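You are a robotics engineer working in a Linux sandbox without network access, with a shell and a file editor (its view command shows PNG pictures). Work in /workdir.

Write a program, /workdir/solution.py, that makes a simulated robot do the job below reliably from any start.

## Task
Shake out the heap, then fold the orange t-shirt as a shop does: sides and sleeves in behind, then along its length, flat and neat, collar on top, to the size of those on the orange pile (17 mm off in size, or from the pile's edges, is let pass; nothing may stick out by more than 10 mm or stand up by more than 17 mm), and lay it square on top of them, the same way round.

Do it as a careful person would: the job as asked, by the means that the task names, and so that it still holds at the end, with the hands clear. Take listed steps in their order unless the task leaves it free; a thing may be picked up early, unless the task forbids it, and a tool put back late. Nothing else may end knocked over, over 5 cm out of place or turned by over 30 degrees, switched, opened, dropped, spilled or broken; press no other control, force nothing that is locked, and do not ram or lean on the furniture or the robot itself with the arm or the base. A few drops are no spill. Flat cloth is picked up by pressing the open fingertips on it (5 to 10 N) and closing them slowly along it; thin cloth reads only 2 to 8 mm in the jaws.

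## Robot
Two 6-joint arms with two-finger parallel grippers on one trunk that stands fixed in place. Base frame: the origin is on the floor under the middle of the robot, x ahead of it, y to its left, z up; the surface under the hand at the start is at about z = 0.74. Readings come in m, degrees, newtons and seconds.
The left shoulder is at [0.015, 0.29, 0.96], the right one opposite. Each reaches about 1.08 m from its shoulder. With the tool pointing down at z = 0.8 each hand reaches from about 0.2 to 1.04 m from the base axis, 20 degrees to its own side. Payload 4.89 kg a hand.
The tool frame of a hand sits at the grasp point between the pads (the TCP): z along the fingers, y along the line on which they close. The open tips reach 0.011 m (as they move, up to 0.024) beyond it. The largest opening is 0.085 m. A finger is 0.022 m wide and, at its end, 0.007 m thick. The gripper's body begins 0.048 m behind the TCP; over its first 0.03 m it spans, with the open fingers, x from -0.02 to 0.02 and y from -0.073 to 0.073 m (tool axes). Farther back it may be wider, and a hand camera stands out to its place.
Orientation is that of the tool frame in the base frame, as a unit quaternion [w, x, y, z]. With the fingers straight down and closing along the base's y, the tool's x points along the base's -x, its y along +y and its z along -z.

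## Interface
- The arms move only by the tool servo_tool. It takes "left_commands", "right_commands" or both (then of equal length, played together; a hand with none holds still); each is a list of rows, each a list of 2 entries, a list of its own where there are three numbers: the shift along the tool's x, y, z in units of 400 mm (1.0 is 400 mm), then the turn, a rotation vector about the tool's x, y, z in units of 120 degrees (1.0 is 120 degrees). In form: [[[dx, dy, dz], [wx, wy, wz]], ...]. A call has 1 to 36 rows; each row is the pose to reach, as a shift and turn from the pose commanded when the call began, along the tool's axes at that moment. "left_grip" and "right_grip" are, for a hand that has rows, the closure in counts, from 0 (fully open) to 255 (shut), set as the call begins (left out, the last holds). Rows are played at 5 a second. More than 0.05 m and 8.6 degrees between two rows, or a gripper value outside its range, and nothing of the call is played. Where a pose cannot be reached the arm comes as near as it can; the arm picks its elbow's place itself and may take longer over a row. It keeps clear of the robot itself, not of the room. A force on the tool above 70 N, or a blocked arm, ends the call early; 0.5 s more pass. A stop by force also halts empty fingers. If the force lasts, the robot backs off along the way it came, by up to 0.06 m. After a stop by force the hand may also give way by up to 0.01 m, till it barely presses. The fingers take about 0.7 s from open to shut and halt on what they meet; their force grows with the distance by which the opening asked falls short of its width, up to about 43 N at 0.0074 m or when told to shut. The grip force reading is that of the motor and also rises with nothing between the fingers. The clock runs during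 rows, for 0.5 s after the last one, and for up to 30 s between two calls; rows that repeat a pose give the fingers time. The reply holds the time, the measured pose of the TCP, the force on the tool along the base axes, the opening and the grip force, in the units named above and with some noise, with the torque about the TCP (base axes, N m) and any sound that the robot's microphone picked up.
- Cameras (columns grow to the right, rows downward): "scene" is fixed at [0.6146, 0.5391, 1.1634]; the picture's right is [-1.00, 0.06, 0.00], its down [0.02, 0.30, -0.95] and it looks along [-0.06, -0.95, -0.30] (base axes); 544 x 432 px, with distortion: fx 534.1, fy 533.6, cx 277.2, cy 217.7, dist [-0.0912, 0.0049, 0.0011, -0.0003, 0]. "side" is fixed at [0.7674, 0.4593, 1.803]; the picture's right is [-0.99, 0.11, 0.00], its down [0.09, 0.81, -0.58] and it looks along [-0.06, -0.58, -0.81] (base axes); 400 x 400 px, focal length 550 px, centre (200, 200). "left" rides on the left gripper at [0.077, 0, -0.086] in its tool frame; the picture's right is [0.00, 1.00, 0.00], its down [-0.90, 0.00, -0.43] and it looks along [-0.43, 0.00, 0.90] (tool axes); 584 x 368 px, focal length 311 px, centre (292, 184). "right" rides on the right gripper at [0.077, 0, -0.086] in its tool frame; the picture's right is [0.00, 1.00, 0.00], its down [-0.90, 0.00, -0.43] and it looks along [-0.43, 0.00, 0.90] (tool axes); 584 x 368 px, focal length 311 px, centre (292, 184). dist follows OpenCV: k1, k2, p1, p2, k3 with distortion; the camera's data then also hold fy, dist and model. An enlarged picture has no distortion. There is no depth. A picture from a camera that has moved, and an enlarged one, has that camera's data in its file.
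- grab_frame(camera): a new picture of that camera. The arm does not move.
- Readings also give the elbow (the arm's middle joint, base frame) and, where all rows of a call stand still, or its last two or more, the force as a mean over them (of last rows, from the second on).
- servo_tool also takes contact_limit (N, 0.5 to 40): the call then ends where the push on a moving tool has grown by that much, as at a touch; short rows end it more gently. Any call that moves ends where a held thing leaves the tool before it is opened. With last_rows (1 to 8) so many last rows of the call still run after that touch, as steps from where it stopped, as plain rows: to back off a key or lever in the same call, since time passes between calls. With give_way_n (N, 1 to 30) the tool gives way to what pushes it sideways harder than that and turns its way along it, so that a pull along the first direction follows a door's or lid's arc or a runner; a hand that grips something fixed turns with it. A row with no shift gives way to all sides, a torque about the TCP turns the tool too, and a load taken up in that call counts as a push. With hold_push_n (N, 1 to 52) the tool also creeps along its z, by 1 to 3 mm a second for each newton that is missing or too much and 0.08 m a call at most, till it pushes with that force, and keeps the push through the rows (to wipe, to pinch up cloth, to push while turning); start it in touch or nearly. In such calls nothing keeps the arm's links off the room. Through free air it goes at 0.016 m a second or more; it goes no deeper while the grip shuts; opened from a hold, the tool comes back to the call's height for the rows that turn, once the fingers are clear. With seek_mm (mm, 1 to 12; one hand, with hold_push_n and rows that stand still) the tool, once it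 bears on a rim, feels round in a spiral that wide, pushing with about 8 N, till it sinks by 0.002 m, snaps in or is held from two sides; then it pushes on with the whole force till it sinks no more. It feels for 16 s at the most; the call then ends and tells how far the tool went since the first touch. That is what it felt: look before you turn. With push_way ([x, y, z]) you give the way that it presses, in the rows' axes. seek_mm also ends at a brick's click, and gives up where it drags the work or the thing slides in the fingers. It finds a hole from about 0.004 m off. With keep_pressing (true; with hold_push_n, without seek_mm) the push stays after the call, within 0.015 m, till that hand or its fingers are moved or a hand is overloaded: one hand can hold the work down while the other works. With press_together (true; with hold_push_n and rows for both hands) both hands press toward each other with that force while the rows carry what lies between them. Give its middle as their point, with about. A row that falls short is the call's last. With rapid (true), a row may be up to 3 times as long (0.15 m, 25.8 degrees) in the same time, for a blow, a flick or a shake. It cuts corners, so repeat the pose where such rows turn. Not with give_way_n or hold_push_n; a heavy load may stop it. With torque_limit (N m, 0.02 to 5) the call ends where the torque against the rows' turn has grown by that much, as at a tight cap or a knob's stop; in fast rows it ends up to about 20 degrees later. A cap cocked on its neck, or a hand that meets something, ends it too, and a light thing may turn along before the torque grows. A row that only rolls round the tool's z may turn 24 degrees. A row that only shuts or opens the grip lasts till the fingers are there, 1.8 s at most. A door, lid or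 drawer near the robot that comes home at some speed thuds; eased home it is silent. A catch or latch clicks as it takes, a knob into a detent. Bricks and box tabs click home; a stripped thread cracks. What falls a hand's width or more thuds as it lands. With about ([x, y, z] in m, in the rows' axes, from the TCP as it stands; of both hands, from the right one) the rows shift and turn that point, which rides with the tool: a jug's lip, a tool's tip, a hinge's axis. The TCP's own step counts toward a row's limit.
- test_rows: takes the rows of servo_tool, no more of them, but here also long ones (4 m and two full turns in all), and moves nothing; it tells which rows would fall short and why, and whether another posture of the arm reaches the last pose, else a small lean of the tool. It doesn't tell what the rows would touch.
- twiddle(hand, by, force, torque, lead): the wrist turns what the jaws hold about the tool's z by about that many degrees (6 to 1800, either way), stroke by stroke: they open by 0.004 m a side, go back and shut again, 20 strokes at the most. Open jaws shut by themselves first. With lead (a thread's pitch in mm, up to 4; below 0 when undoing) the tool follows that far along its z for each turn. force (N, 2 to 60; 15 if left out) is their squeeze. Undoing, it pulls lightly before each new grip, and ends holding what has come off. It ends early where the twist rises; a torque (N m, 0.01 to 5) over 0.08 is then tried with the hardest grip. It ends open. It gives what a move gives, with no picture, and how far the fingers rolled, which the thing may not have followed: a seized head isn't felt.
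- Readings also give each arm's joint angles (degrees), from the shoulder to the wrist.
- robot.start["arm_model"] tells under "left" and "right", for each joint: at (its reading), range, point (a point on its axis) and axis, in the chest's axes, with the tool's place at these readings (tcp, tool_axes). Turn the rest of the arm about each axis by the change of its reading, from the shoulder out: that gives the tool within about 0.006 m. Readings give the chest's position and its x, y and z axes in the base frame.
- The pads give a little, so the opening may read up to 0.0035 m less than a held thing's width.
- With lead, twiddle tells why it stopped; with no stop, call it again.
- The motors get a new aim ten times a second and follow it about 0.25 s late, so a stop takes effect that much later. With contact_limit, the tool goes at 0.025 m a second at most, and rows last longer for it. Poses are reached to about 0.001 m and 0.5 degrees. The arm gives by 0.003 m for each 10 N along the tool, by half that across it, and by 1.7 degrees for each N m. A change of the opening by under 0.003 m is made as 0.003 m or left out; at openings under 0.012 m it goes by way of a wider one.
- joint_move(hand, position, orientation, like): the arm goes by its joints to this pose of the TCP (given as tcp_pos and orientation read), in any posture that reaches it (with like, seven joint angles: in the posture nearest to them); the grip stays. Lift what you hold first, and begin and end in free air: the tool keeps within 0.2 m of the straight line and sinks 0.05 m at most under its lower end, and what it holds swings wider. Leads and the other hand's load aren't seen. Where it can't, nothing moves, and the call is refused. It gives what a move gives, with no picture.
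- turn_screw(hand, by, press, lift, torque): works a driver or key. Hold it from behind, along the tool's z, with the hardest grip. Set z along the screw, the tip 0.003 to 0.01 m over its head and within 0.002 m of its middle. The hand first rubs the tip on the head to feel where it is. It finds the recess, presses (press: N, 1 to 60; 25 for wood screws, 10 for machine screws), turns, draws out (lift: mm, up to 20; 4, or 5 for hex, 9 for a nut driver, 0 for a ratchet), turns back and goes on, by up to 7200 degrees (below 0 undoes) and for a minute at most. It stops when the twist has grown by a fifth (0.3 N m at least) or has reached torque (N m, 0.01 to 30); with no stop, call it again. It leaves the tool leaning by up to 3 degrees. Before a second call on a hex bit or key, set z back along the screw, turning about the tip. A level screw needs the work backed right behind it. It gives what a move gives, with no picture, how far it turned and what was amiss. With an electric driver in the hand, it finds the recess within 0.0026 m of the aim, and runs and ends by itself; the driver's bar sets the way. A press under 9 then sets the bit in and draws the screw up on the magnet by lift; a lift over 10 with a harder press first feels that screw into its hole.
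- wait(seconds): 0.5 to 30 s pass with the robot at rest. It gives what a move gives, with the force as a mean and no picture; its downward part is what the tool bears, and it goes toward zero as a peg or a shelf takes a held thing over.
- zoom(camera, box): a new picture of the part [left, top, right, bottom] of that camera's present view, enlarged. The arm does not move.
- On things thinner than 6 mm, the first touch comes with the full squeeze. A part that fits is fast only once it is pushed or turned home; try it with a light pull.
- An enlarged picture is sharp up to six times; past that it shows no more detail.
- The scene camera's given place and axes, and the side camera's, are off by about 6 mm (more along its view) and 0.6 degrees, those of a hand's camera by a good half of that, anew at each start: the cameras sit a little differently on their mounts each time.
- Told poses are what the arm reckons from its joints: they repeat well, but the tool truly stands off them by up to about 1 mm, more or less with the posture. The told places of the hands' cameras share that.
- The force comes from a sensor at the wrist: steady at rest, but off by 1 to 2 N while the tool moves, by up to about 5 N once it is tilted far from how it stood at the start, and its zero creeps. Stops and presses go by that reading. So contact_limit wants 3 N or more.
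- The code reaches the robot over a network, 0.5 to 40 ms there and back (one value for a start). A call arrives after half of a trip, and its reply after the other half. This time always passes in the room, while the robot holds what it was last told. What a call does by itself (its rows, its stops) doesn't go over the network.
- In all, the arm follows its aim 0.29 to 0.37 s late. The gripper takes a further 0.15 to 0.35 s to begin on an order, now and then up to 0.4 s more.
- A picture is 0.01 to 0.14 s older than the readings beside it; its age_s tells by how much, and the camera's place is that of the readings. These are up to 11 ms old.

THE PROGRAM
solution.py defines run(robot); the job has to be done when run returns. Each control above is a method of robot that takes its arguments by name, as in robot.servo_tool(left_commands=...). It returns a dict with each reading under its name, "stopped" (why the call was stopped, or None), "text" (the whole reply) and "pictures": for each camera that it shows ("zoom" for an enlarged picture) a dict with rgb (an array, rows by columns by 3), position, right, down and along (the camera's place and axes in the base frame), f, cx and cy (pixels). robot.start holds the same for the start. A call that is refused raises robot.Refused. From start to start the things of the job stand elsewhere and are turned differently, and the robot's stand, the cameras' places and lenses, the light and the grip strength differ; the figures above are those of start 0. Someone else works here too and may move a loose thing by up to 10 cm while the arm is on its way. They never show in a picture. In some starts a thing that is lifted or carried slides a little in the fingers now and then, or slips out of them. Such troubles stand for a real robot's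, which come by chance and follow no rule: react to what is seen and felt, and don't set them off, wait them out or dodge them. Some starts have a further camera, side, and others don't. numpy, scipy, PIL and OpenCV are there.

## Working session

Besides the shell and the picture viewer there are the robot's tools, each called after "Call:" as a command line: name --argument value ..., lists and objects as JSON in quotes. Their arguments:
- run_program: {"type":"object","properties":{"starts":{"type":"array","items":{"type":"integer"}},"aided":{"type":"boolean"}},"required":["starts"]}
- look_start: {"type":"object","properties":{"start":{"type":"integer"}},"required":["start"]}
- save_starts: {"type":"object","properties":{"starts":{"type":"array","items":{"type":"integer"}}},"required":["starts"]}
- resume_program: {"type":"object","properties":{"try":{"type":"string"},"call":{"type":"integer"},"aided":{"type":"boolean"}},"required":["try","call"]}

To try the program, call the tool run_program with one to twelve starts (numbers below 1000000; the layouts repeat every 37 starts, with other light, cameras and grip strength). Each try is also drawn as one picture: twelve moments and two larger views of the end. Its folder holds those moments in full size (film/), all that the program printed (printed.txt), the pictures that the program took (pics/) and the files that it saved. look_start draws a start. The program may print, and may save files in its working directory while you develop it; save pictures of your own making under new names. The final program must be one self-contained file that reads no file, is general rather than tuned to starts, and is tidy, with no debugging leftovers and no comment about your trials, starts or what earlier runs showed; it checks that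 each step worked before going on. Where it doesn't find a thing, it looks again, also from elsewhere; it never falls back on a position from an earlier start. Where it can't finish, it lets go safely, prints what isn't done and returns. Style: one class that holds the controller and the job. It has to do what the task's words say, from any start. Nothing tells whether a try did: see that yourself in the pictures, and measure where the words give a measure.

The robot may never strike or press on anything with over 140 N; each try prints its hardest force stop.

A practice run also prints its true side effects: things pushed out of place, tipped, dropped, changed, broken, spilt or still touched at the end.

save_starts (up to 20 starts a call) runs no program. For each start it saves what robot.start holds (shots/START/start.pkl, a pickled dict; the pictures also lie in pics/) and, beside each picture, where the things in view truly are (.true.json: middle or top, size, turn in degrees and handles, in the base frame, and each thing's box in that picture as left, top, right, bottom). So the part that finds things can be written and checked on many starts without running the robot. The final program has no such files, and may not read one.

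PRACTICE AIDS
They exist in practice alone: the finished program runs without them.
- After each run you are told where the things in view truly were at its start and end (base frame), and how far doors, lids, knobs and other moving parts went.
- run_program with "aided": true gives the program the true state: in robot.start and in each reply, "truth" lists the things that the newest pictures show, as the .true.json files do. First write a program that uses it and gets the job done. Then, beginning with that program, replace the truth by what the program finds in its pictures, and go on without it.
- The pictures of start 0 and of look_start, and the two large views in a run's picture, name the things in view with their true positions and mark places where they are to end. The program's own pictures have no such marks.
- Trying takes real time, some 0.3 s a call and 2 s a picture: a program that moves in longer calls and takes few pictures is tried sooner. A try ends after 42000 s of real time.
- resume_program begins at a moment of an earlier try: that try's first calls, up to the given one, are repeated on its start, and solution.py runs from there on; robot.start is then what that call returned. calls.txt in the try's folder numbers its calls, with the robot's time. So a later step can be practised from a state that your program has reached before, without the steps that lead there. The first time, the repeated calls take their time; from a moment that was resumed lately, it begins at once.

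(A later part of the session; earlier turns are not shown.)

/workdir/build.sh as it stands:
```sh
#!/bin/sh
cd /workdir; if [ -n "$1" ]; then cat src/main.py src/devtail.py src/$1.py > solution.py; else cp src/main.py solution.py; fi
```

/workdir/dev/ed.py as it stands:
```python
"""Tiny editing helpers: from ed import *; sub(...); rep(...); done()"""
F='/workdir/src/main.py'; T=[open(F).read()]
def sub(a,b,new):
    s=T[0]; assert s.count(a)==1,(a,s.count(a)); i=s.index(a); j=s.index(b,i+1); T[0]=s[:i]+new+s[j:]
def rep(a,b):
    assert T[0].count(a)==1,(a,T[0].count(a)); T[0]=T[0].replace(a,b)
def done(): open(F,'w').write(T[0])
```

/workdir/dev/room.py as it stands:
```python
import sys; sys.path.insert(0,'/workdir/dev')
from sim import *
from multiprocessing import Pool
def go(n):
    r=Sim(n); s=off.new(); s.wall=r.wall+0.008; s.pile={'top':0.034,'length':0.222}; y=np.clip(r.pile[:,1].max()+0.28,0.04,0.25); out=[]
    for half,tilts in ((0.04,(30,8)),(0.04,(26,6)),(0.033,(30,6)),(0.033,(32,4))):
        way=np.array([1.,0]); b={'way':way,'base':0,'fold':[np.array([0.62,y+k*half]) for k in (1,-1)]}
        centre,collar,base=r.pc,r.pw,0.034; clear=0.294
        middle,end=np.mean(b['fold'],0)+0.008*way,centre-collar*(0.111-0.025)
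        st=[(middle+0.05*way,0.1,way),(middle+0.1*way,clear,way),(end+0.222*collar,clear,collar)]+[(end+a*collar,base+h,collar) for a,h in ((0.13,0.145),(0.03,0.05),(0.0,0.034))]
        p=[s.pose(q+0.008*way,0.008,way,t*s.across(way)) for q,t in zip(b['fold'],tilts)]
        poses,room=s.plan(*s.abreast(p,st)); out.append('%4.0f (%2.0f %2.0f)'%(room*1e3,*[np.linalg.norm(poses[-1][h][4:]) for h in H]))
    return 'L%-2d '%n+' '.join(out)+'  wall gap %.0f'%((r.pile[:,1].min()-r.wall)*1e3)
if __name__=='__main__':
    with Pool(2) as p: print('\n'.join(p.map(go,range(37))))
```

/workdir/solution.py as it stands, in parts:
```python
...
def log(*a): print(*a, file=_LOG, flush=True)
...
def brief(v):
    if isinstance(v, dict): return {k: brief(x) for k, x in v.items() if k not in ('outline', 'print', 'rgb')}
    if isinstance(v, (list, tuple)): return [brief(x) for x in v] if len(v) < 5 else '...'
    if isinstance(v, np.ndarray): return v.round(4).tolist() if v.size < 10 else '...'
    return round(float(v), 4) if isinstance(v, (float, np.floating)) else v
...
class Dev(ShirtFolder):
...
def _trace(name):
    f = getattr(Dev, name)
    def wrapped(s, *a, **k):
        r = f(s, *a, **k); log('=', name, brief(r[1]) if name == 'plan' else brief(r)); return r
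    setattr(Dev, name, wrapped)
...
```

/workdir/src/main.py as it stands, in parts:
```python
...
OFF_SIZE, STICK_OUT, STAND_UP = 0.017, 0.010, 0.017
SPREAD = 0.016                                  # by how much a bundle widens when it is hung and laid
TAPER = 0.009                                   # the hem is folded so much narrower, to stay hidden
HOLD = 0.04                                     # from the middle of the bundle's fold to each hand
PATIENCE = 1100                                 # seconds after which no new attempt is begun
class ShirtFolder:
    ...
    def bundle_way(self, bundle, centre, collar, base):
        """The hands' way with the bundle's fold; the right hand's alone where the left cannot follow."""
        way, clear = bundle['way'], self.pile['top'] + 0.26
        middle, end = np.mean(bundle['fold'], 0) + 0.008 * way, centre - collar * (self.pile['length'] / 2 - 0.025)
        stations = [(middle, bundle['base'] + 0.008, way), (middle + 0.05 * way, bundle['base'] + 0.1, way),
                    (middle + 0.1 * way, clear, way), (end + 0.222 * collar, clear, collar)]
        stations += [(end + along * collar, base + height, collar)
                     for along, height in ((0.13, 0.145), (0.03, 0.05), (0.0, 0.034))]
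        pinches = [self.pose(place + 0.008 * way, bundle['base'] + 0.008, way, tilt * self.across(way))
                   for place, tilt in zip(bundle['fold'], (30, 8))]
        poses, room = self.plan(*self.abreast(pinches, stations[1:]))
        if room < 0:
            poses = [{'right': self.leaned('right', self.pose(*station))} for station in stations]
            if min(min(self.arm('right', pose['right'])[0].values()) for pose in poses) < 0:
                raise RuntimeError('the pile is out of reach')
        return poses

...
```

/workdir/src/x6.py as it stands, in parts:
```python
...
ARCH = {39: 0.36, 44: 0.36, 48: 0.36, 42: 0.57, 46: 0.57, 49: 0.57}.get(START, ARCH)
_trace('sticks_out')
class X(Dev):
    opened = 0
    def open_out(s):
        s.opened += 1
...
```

View /tmp/a.png

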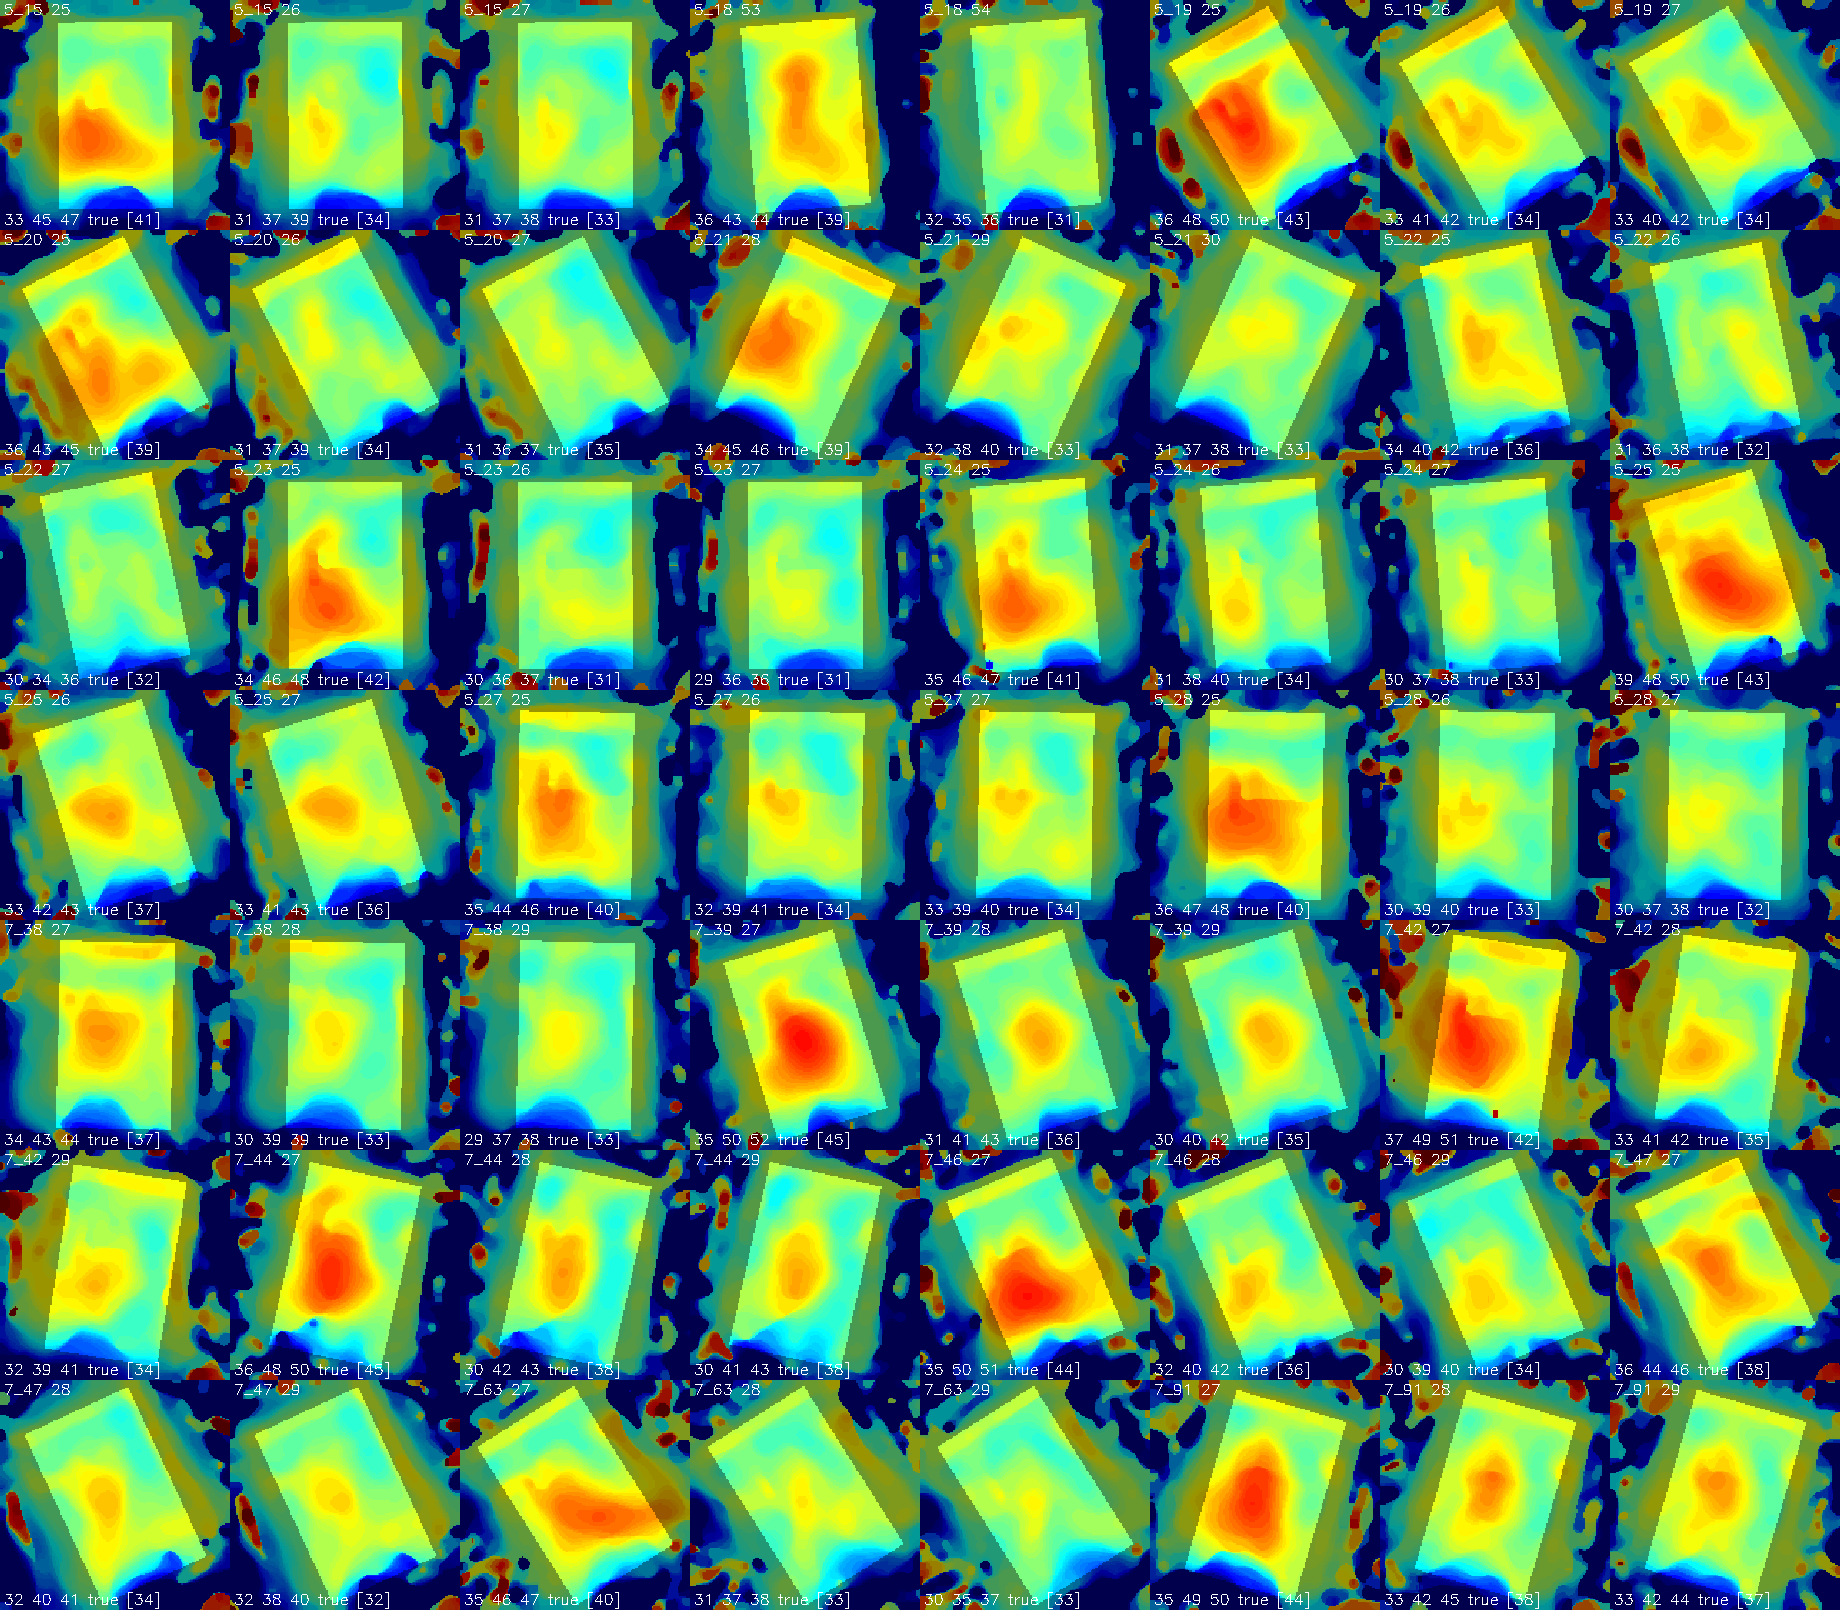

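```bash
cd /workdir && python3 - <<'E'
import sys; sys.path.insert(0,'/workdir/dev')
from ed import *
rep("HOLD = 0.04  ","HOLD = 0.044 ")
rep("(30, 8))","(29, 9))")
rep("SPREAD = 0.016 ","SPREAD = 0.014 ")
done()
open('src/x8.py','w').write('''_trace('sticks_out')
def run(robot):
    s = Dev(robot); s.run(); log('pile', brief(s.pile), brief(s.camera_turn))
''')
E
cp src/main.py src/main_021.py; sed -i 's/for half,tilts in .*:/for half,tilts in ((0.044,(29,9)),):/' dev/room.py; OMP_NUM_THREADS=1 python3 dev/room.py | awk '$2<18'; (OMP_NUM_THREADS=1 timeout 200 python3 dev/sim.py 15 16 | tail -8); ./build.sh x8; python3 -c "import ast;ast.parse(open('solution.py').read())"
```

```text
L5    16 (29  9)  wall gap 64
L8   -44 (62  9)  wall gap 49
L9    17 (29 15)  wall gap 61
L16   14 (29 19)  wall gap 47
L32   17 (29 17)  wall gap 45
L34   12 (29  9)  wall gap 119
L15 ok t=185 calls=162 pics=58 cpu=12 ext [-0.112 -0.085] [0.119 0.086] cal {'left': [0.13, 0.0], 'right': [0.02, -0.05]} lay hands 2 room 32 leans [[29, 29, 29, 30, 29, 29, 29], [9, 9, 9, 12, 12, 10, 9]]
L16 ok t=195 calls=176 pics=65 cpu=13 ext [-0.11  -0.083] [0.12  0.089] cal {'left': [0.14, 0.02], 'right': [0.06, -0.11]} lay hands 2 room 19 leans [[28, 28, 28, 45, 28, 28, 28], [9, 9, 9, 12, 16, 16, 16]]
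```

Call:
run_program --starts '[200,201,202,203,204,205,206,207,208,209,210,211]'

```text
start 200: the program ran to its end; ended at 253 s after 184 calls; force stops 0; side effects: none; picture: runs/021_start200/film.png
truly, at the start (base frame, m): orange t-shirt middle [0.76, -0.195, 0.772], its own corners (two of the hem, then the upper outer ends) [[0.682, -0.207, 0.741], [0.753, -0.192, 0.741], [0.819, -0.289, 0.741], [0.698, -0.124, 0.741]], the middle of its top edge [0.846, -0.21, 0.745], 21% lying open; folded orange t-shirt middle [0.512, -0.4, 0.771], turned -89.0 degrees; folded orange t-shirt middle [0.523, -0.396, 0.75], turned -92.0 degrees
truly, at the end (base frame, m): orange t-shirt middle [0.508, -0.403, 0.794], its own corners (two of the hem, then the upper outer ends) [[0.584, -0.404, 0.795], [0.584, -0.429, 0.792], [0.53, -0.439, 0.797], [0.544, -0.379, 0.797]], the middle of its top edge [0.621, -0.401, 0.783], 27% lying open; folded orange t-shirt middle [0.513, -0.4, 0.771], turned -89.0 degrees; folded orange t-shirt middle [0.523, -0.396, 0.75], turned -92.0 degrees

start 201: the program ran to its end; ended at 260 s after 189 calls; force stops 0; side effects: none; picture: runs/021_start201/film.png
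truly, at the start (base frame, m): orange t-shirt middle [0.733, -0.255, 0.772], its own corners (two of the hem, then the upper outer ends) [[0.654, -0.261, 0.741], [0.726, -0.252, 0.741], [0.784, -0.353, 0.741], [0.677, -0.179, 0.741]], the middle of its top edge [0.817, -0.277, 0.745], 20% lying open; folded orange t-shirt middle [0.553, -0.485, 0.771], turned -79.0 degrees; folded orange t-shirt middle [0.564, -0.473, 0.75], turned -82.0 degrees
truly, at the end (base frame, m): orange t-shirt middle [0.541, -0.484, 0.794], its own corners (two of the hem, then the upper outer ends) [[0.608, -0.475, 0.796], [0.61, -0.5, 0.789], [0.575, -0.523, 0.795], [0.565, -0.451, 0.791]], the middle of its top edge [0.652, -0.445, 0.783], 28% lying open; folded orange t-shirt middle [0.553, -0.485, 0.771], turned -79.0 degrees; folded orange t-shirt middle [0.564, -0.473, 0.75], turned -82.0 degrees

start 202: the program ran to its end; ended at 231 s after 171 calls; force stops 0; side effects: none; picture: runs/021_start202/film.png
truly, at the start (base frame, m): orange t-shirt middle [0.822, -0.318, 0.772], its own corners (two of the hem, then the upper outer ends) [[0.744, -0.333, 0.741], [0.815, -0.315, 0.741], [0.884, -0.409, 0.741], [0.757, -0.249, 0.741]], the middle of its top edge [0.908, -0.329, 0.745], 20% lying open; folded orange t-shirt middle [0.475, -0.385, 0.771], turned -107.0 degrees; folded orange t-shirt middle [0.484, -0.383, 0.75], turned -109.0 degrees
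truly, at the end (base frame, m): orange t-shirt middle [0.47, -0.382, 0.794], its own corners (two of the hem, then the upper outer ends) [[0.552, -0.379, 0.794], [0.542, -0.414, 0.797], [0.452, -0.419, 0.791], [0.484, -0.377, 0.8]], the middle of its top edge [0.574, -0.415, 0.783], 26% lying open; folded orange t-shirt middle [0.475, -0.385, 0.771], turned -107.0 degrees; folded orange t-shirt middle [0.484, -0.383, 0.75], turned -109.0 degrees

start 203: the program ran to its end; ended at 236 s after 171 calls; force stops 0; side effects: none; picture: runs/021_start203/film.png
truly, at the start (base frame, m): orange t-shirt middle [0.734, -0.123, 0.772], its own corners (two of the hem, then the upper outer ends) [[0.657, -0.144, 0.741], [0.727, -0.121, 0.741], [0.802, -0.21, 0.741], [0.665, -0.059, 0.741]], the middle of its top edge [0.821, -0.129, 0.745], 21% lying open; folded orange t-shirt middle [0.41, -0.26, 0.771], turned -85.0 degrees; folded orange t-shirt middle [0.422, -0.253, 0.75], turned -88.0 degrees
truly, at the end (base frame, m): orange t-shirt middle [0.404, -0.263, 0.795], its own corners (two of the hem, then the upper outer ends) [[0.486, -0.249, 0.789], [0.487, -0.265, 0.791], [0.419, -0.278, 0.793], [0.406, -0.233, 0.799]], the middle of its top edge [0.516, -0.259, 0.783], 25% lying open; folded orange t-shirt middle [0.41, -0.26, 0.771], turned -85.0 degrees; folded orange t-shirt middle [0.422, -0.253, 0.75], turned -88.0 degrees

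start 204: the program ran to its end; ended at 261 s after 185 calls; force stops 0; side effects: none; picture: runs/021_start204/film.png
truly, at the start (base frame, m): orange t-shirt middle [0.782, -0.188, 0.772], its own corners (two of the hem, then the upper outer ends) [[0.703, -0.179, 0.741], [0.776, -0.183, 0.741], [0.813, -0.294, 0.741], [0.741, -0.103, 0.741]], the middle of its top edge [0.86, -0.225, 0.745], 20% lying open; folded orange t-shirt middle [0.549, -0.399, 0.771], turned -60.0 degrees; folded orange t-shirt middle [0.554, -0.395, 0.75], turned -62.0 degrees
truly, at the end (base frame, m): orange t-shirt middle [0.535, -0.404, 0.795], its own corners (two of the hem, then the upper outer ends) [[0.607, -0.349, 0.793], [0.614, -0.393, 0.791], [0.56, -0.429, 0.792], [0.544, -0.377, 0.798]], the middle of its top edge [0.631, -0.339, 0.783], 26% lying open; folded orange t-shirt middle [0.549, -0.399, 0.771], turned -60.0 degrees; folded orange t-shirt middle [0.554, -0.395, 0.75], turned -62.0 degrees

start 205: the program ran to its end; ended at 1222 s after 779 calls; force stops 0; side effects: none; picture: runs/021_start205/film.png
truly, at the start (base frame, m): orange t-shirt middle [0.787, -0.314, 0.772], its own corners (two of the hem, then the upper outer ends) [[0.707, -0.315, 0.741], [0.78, -0.311, 0.741], [0.831, -0.415, 0.741], [0.735, -0.235, 0.741]], the middle of its top edge [0.869, -0.341, 0.745], 21% lying open; folded orange t-shirt middle [0.491, -0.434, 0.771], turned -62.0 degrees; folded orange t-shirt middle [0.497, -0.43, 0.75], turned -65.0 degrees
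truly, at the end (base frame, m): orange t-shirt middle [0.484, -0.436, 0.794], its own corners (two of the hem, then the upper outer ends) [[0.553, -0.375, 0.788], [0.559, -0.412, 0.795], [0.546, -0.474, 0.797], [0.492, -0.411, 0.791]], the middle of its top edge [0.579, -0.37, 0.785], 27% lying open; folded orange t-shirt middle [0.49, -0.434, 0.771], turned -62.0 degrees; folded orange t-shirt middle [0.497, -0.43, 0.75], turned -65.0 degrees
Not done: the shirt lies on the pile, but not square and flat.

start 206: the program ran to its end; ended at 234 s after 171 calls; force stops 0; side effects: none; picture: runs/021_start206/film.png
truly, at the start (base frame, m): orange t-shirt middle [0.799, -0.293, 0.772], its own corners (two of the hem, then the upper outer ends) [[0.728, -0.328, 0.741], [0.792, -0.292, 0.741], [0.883, -0.364, 0.741], [0.718, -0.244, 0.741]], the middle of its top edge [0.885, -0.281, 0.745], 20% lying open; folded orange t-shirt middle [0.427, -0.369, 0.771], turned -115.0 degrees; folded orange t-shirt middle [0.436, -0.365, 0.75], turned -118.0 degrees
truly, at the end (base frame, m): orange t-shirt middle [0.427, -0.364, 0.795], its own corners (two of the hem, then the upper outer ends) [[0.521, -0.378, 0.798], [0.491, -0.41, 0.794], [0.43, -0.424, 0.791], [0.455, -0.359, 0.797]], the middle of its top edge [0.522, -0.398, 0.785], 26% lying open; folded orange t-shirt middle [0.427, -0.37, 0.771], turned -115.0 degrees; folded orange t-shirt middle [0.436, -0.365, 0.75], turned -118.0 degrees

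start 207: the program ran to its end; ended at 239 s after 173 calls; force stops 0; side effects: none; picture: runs/021_start207/film.png
truly, at the start (base frame, m): orange t-shirt middle [0.748, -0.104, 0.772], its own corners (two of the hem, then the upper outer ends) [[0.669, -0.112, 0.741], [0.741, -0.101, 0.741], [0.8, -0.201, 0.741], [0.69, -0.029, 0.741]], the middle of its top edge [0.832, -0.124, 0.745], 21% lying open; folded orange t-shirt middle [0.382, -0.396, 0.771], turned -77.0 degrees; folded orange t-shirt middle [0.392, -0.384, 0.75], turned -80.0 degrees
truly, at the end (base frame, m): orange t-shirt middle [0.371, -0.398, 0.794], its own corners (two of the hem, then the upper outer ends) [[0.446, -0.359, 0.794], [0.46, -0.417, 0.794], [0.429, -0.462, 0.796], [0.387, -0.395, 0.787]], the middle of its top edge [0.479, -0.365, 0.783], 27% lying open; folded orange t-shirt middle [0.382, -0.396, 0.771], turned -77.0 degrees; folded orange t-shirt middle [0.392, -0.384, 0.75], turned -80.0 degrees

start 208: the program ran to its end; ended at 245 s after 171 calls; force stops 0; side effects: none; picture: runs/021_start208/film.png
truly, at the start (base frame, m): orange t-shirt middle [0.814, -0.317, 0.772], its own corners (two of the hem, then the upper outer ends) [[0.735, -0.311, 0.741], [0.808, -0.312, 0.741], [0.851, -0.421, 0.741], [0.77, -0.233, 0.741]], the middle of its top edge [0.894, -0.35, 0.745], 21% lying open; folded orange t-shirt middle [0.46, -0.397, 0.771], turned -90.0 degrees; folded orange t-shirt middle [0.47, -0.394, 0.75], turned -93.0 degrees
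truly, at the end (base frame, m): orange t-shirt middle [0.454, -0.391, 0.795], its own corners (two of the hem, then the upper outer ends) [[0.541, -0.377, 0.791], [0.528, -0.398, 0.793], [0.48, -0.429, 0.791], [0.472, -0.368, 0.798]], the middle of its top edge [0.57, -0.386, 0.783], 26% lying open; folded orange t-shirt middle [0.46, -0.397, 0.771], turned -90.0 degrees; folded orange t-shirt middle [0.47, -0.394, 0.75], turned -93.0 degrees

start 209: the program ran to its end; ended at 1104 s after 1045 calls; force stops 0; side effects: none; picture: runs/021_start209/film.png
truly, at the start (base frame, m): orange t-shirt middle [0.718, -0.179, 0.772], its own corners (two of the hem, then the upper outer ends) [[0.639, -0.18, 0.741], [0.712, -0.175, 0.741], [0.764, -0.279, 0.741], [0.666, -0.1, 0.741]], the middle of its top edge [0.801, -0.205, 0.745], 20% lying open; folded orange t-shirt middle [0.357, -0.352, 0.771], turned -85.0 degrees; folded orange t-shirt middle [0.369, -0.344, 0.75], turned -87.0 degrees
truly, at the end (base frame, m): orange t-shirt middle [0.356, -0.352, 0.796], its own corners (two of the hem, then the upper outer ends) [[0.433, -0.34, 0.788], [0.417, -0.345, 0.791], [0.371, -0.372, 0.793], [0.379, -0.332, 0.799]], the middle of its top edge [0.47, -0.345, 0.781], 25% lying open; folded orange t-shirt middle [0.357, -0.352, 0.771], turned -85.0 degrees; folded orange t-shirt middle [0.369, -0.344, 0.75], turned -87.0 degrees
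Not done: the shirt does not come to lie flat.

start 210: the program ran to its end; ended at 247 s after 175 calls; force stops 0; side effects: none; picture: runs/021_start210/film.png
truly, at the start (base frame, m): orange t-shirt middle [0.813, -0.193, 0.772], its own corners (two of the hem, then the upper outer ends) [[0.736, -0.212, 0.741], [0.806, -0.191, 0.741], [0.88, -0.281, 0.741], [0.745, -0.128, 0.741]], the middle of its top edge [0.9, -0.2, 0.745], 21% lying open; folded orange t-shirt middle [0.495, -0.371, 0.771], turned -72.0 degrees; folded orange t-shirt middle [0.504, -0.36, 0.75], turned -75.0 degrees
truly, at the end (base frame, m): orange t-shirt middle [0.485, -0.368, 0.795], its own corners (two of the hem, then the upper outer ends) [[0.562, -0.345, 0.794], [0.577, -0.371, 0.788], [0.491, -0.37, 0.793], [0.5, -0.343, 0.802]], the middle of its top edge [0.584, -0.334, 0.783], 25% lying open; folded orange t-shirt middle [0.495, -0.371, 0.771], turned -72.0 degrees; folded orange t-shirt middle [0.504, -0.36, 0.75], turned -75.0 degrees

start 211: the program ran to its end; ended at 242 s after 171 calls; force stops 0; side effects: none; picture: runs/021_start211/film.png
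truly, at the start (base frame, m): orange t-shirt middle [0.719, -0.416, 0.772], its own corners (two of the hem, then the upper outer ends) [[0.64, -0.425, 0.741], [0.712, -0.413, 0.741], [0.774, -0.512, 0.741], [0.659, -0.343, 0.741]], the middle of its top edge [0.804, -0.434, 0.745], 20% lying open; folded orange t-shirt middle [0.473, -0.559, 0.771], turned -57.0 degrees; folded orange t-shirt middle [0.478, -0.554, 0.75], turned -60.0 degrees
truly, at the end (base frame, m): orange t-shirt middle [0.457, -0.563, 0.795], its own corners (two of the hem, then the upper outer ends) [[0.509, -0.496, 0.795], [0.551, -0.545, 0.791], [0.475, -0.559, 0.79], [0.456, -0.539, 0.801]], the middle of its top edge [0.551, -0.506, 0.785], 26% lying open; folded orange t-shirt middle [0.473, -0.559, 0.771], turned -57.0 degrees; folded orange t-shirt middle [0.478, -0.554, 0.75], turned -60.0 degrees
```

```bash
cd /workdir; python3 dev/ends4.py '021_*'; for n in 205 209; do echo == $n; grep -E '^= (side_edge|look_at_bundle|move_bundle|lies_square|pat_flat|shake_out|fetch|hang_by_hem|pinch F|fold_sides|lies_flat T|sticks_out)|NOT|FORCED' runs/021_start$n/log.txt | cut -c1-60 | uniq -c | head -70; done
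```

```text
021_start200 w [162 170 176 185 190] | -113 117  -101 89 box 231 193 turn -2.5 jut 2 top []
021_start201 w [167 171 179 185 185] | -118 121  -85 102 box 238 186 turn 3.5 jut 2 top []
021_start202 w [163 170 174 179 186] | -109 117  -93 92 box 226 187 turn -0.8 jut 3 top []
021_start203 w [162 167 174 178 182] | -107 117  -96 86 box 223 181 turn -2.6 jut 2 top []
021_start204 w [167 174 173 174 172] | -118 115  -86 89 box 234 176 turn 0.8 jut 2 top []
021_start205 w [166 169 176 185 192] | -110 117  -96 96 box 227 192 turn -0.5 jut 5 top []
021_start206 w [166 173 179 188 190] | -107 113  -88 102 box 224 191 turn 3.2 jut 1 top []
021_start207 w [169 175 186 190 185] | -116 114  -93 97 box 229 191 turn 0.4 jut 3 top []
021_start208 w [164 168 176 184 184] | -112 119  -85 100 box 230 186 turn 4.2 jut 4 top []
021_start209 w [162 167 169 173 175] | -107 125  -89 86 box 232 175 turn -1.2 jut 1 top []
021_start210 w [163 168 176 185 188] | -113 111  -84 105 box 224 187 turn 4.7 jut 4 top []
021_start211 w [163 171 175 185 184] | -120 105  -89 96 box 225 188 turn 0.4 jut 2 top []
== 205
      1 = shake_out True
      1 = hang_by_hem True
      1 = lies_flat True
      1 = side_edge [[0.8047, 0.1085], [-0.9994, 0.0354]]
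      1 = side_edge [[0.8018, -0.0626], [-0.9988, 0.0495]]
      1 = fold_sides {'area': 0.066, 'middle': [0.6027, 0.026], 'hei
      1 = look_at_bundle {'area': 0.0332, 'middle': [0.7249, 0.0249]
      1 = move_bundle True
      1 = sticks_out 0.0039
      1 = lies_square True
      1 = pat_flat False
      1 = move_bundle True
      1 = shake_out True
      2 = hang_by_hem True
      1 = lies_flat True
      1 = side_edge [[0.8015, 0.1178], [-0.9968, -0.0803]]
      1 = side_edge [[0.8185, -0.0515], [-0.9965, -0.0841]]
      1 = fold_sides {'area': 0.0664, 'middle': [0.6096, 0.0115], 'h
      1 = look_at_bundle None
      1 = shake_out False
      2 = shake_out True
      3 = hang_by_hem True
      1 = shake_out True
      1 = hang_by_hem True
      1 = lies_flat True
      1 = side_edge [[0.8129, 0.1136], [-1.0, 0.0098]]
      1 = side_edge [[0.8146, -0.0508], [-1.0, 0.0028]]
      1 = fold_sides {'area': 0.0654, 'middle': [0.6082, 0.0281], 'h
      1 = look_at_bundle None
      1 = shake_out True
      1 = shake_out False
      3 = hang_by_hem True
      1 = lies_flat True
      1 = side_edge [[0.8084, 0.1322], [-0.9992, -0.0403]]
      1 = side_edge [[0.8182, -0.0359], [-0.9999, -0.0135]]
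      1 = fold_sides {'area': 0.0684, 'middle': [0.6051, 0.0424], 'h
      1 = look_at_bundle None
      4 = shake_out True
      1 = hang_by_hem True
      1 = lies_flat True
      1 = side_edge [[0.8059, 0.1215], [-0.9983, -0.0586]]
      1 = side_edge [[0.8188, -0.0529], [-0.9998, -0.0191]]
      1 = fold_sides {'area': 0.0669, 'middle': [0.6069, 0.0241], 'h
      1 = look_at_bundle {'area': 0.0346, 'middle': [0.7283, 0.0312]
      1 = move_bundle True
      1 = sticks_out 0.0052
      1 = lies_square True
      1 = pat_flat False
== 209
      1 = shake_out True
      1 = hang_by_hem True
      1 = lies_flat True
      1 = side_edge [[0.8094, 0.109], [-0.9998, 0.0175]]
      1 = side_edge [[0.8097, -0.0586], [-0.9998, 0.0179]]
      1 = fold_sides {'area': 0.0657, 'middle': [0.5962, 0.024], 'he
      1 = look_at_bundle {'area': 0.0331, 'middle': [0.7262, 0.024],
      1 = move_bundle True
      1 = sticks_out 0.0009
      1 = lies_square True
      1 = pat_flat True
      1 = lies_square False
      1 = pinch False
      1 = move_bundle False
      1 = pinch False
      1 = fetch None
      1 = pinch False
      1 = fetch None
      1 = pinch False
      1 = fetch None
      1 = pinch False
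      1 = fetch None
      1 = pinch False
      1 = fetch None
      1 = pinch False
      1 = fetch None
      1 = pinch False
      1 = fetch None
      1 = pinch False
      1 = fetch None
      1 = pinch False
      1 = fetch None
      1 = pinch False
      1 = fetch None
      1 = pinch False
      1 = fetch None
      1 = pinch False
      1 = fetch None
      1 = pinch False
      1 = fetch None
      1 = pinch False
      1 = fetch None
      1 = pinch False
      1 = fetch None
      1 = pinch False
      1 = fetch None
      1 = pinch False
      1 = fetch None
      1 = pinch False
      1 = fetch None
      1 = pinch False
      1 = fetch None
      1 = pinch False
      1 = fetch None
      1 = pinch False
      1 = fetch None
      1 = pinch False
      1 = fetch None
      1 = pinch False
      1 = fetch None
      1 = pinch False
      1 = fetch None
      1 = pinch False
      1 = fetch None
```

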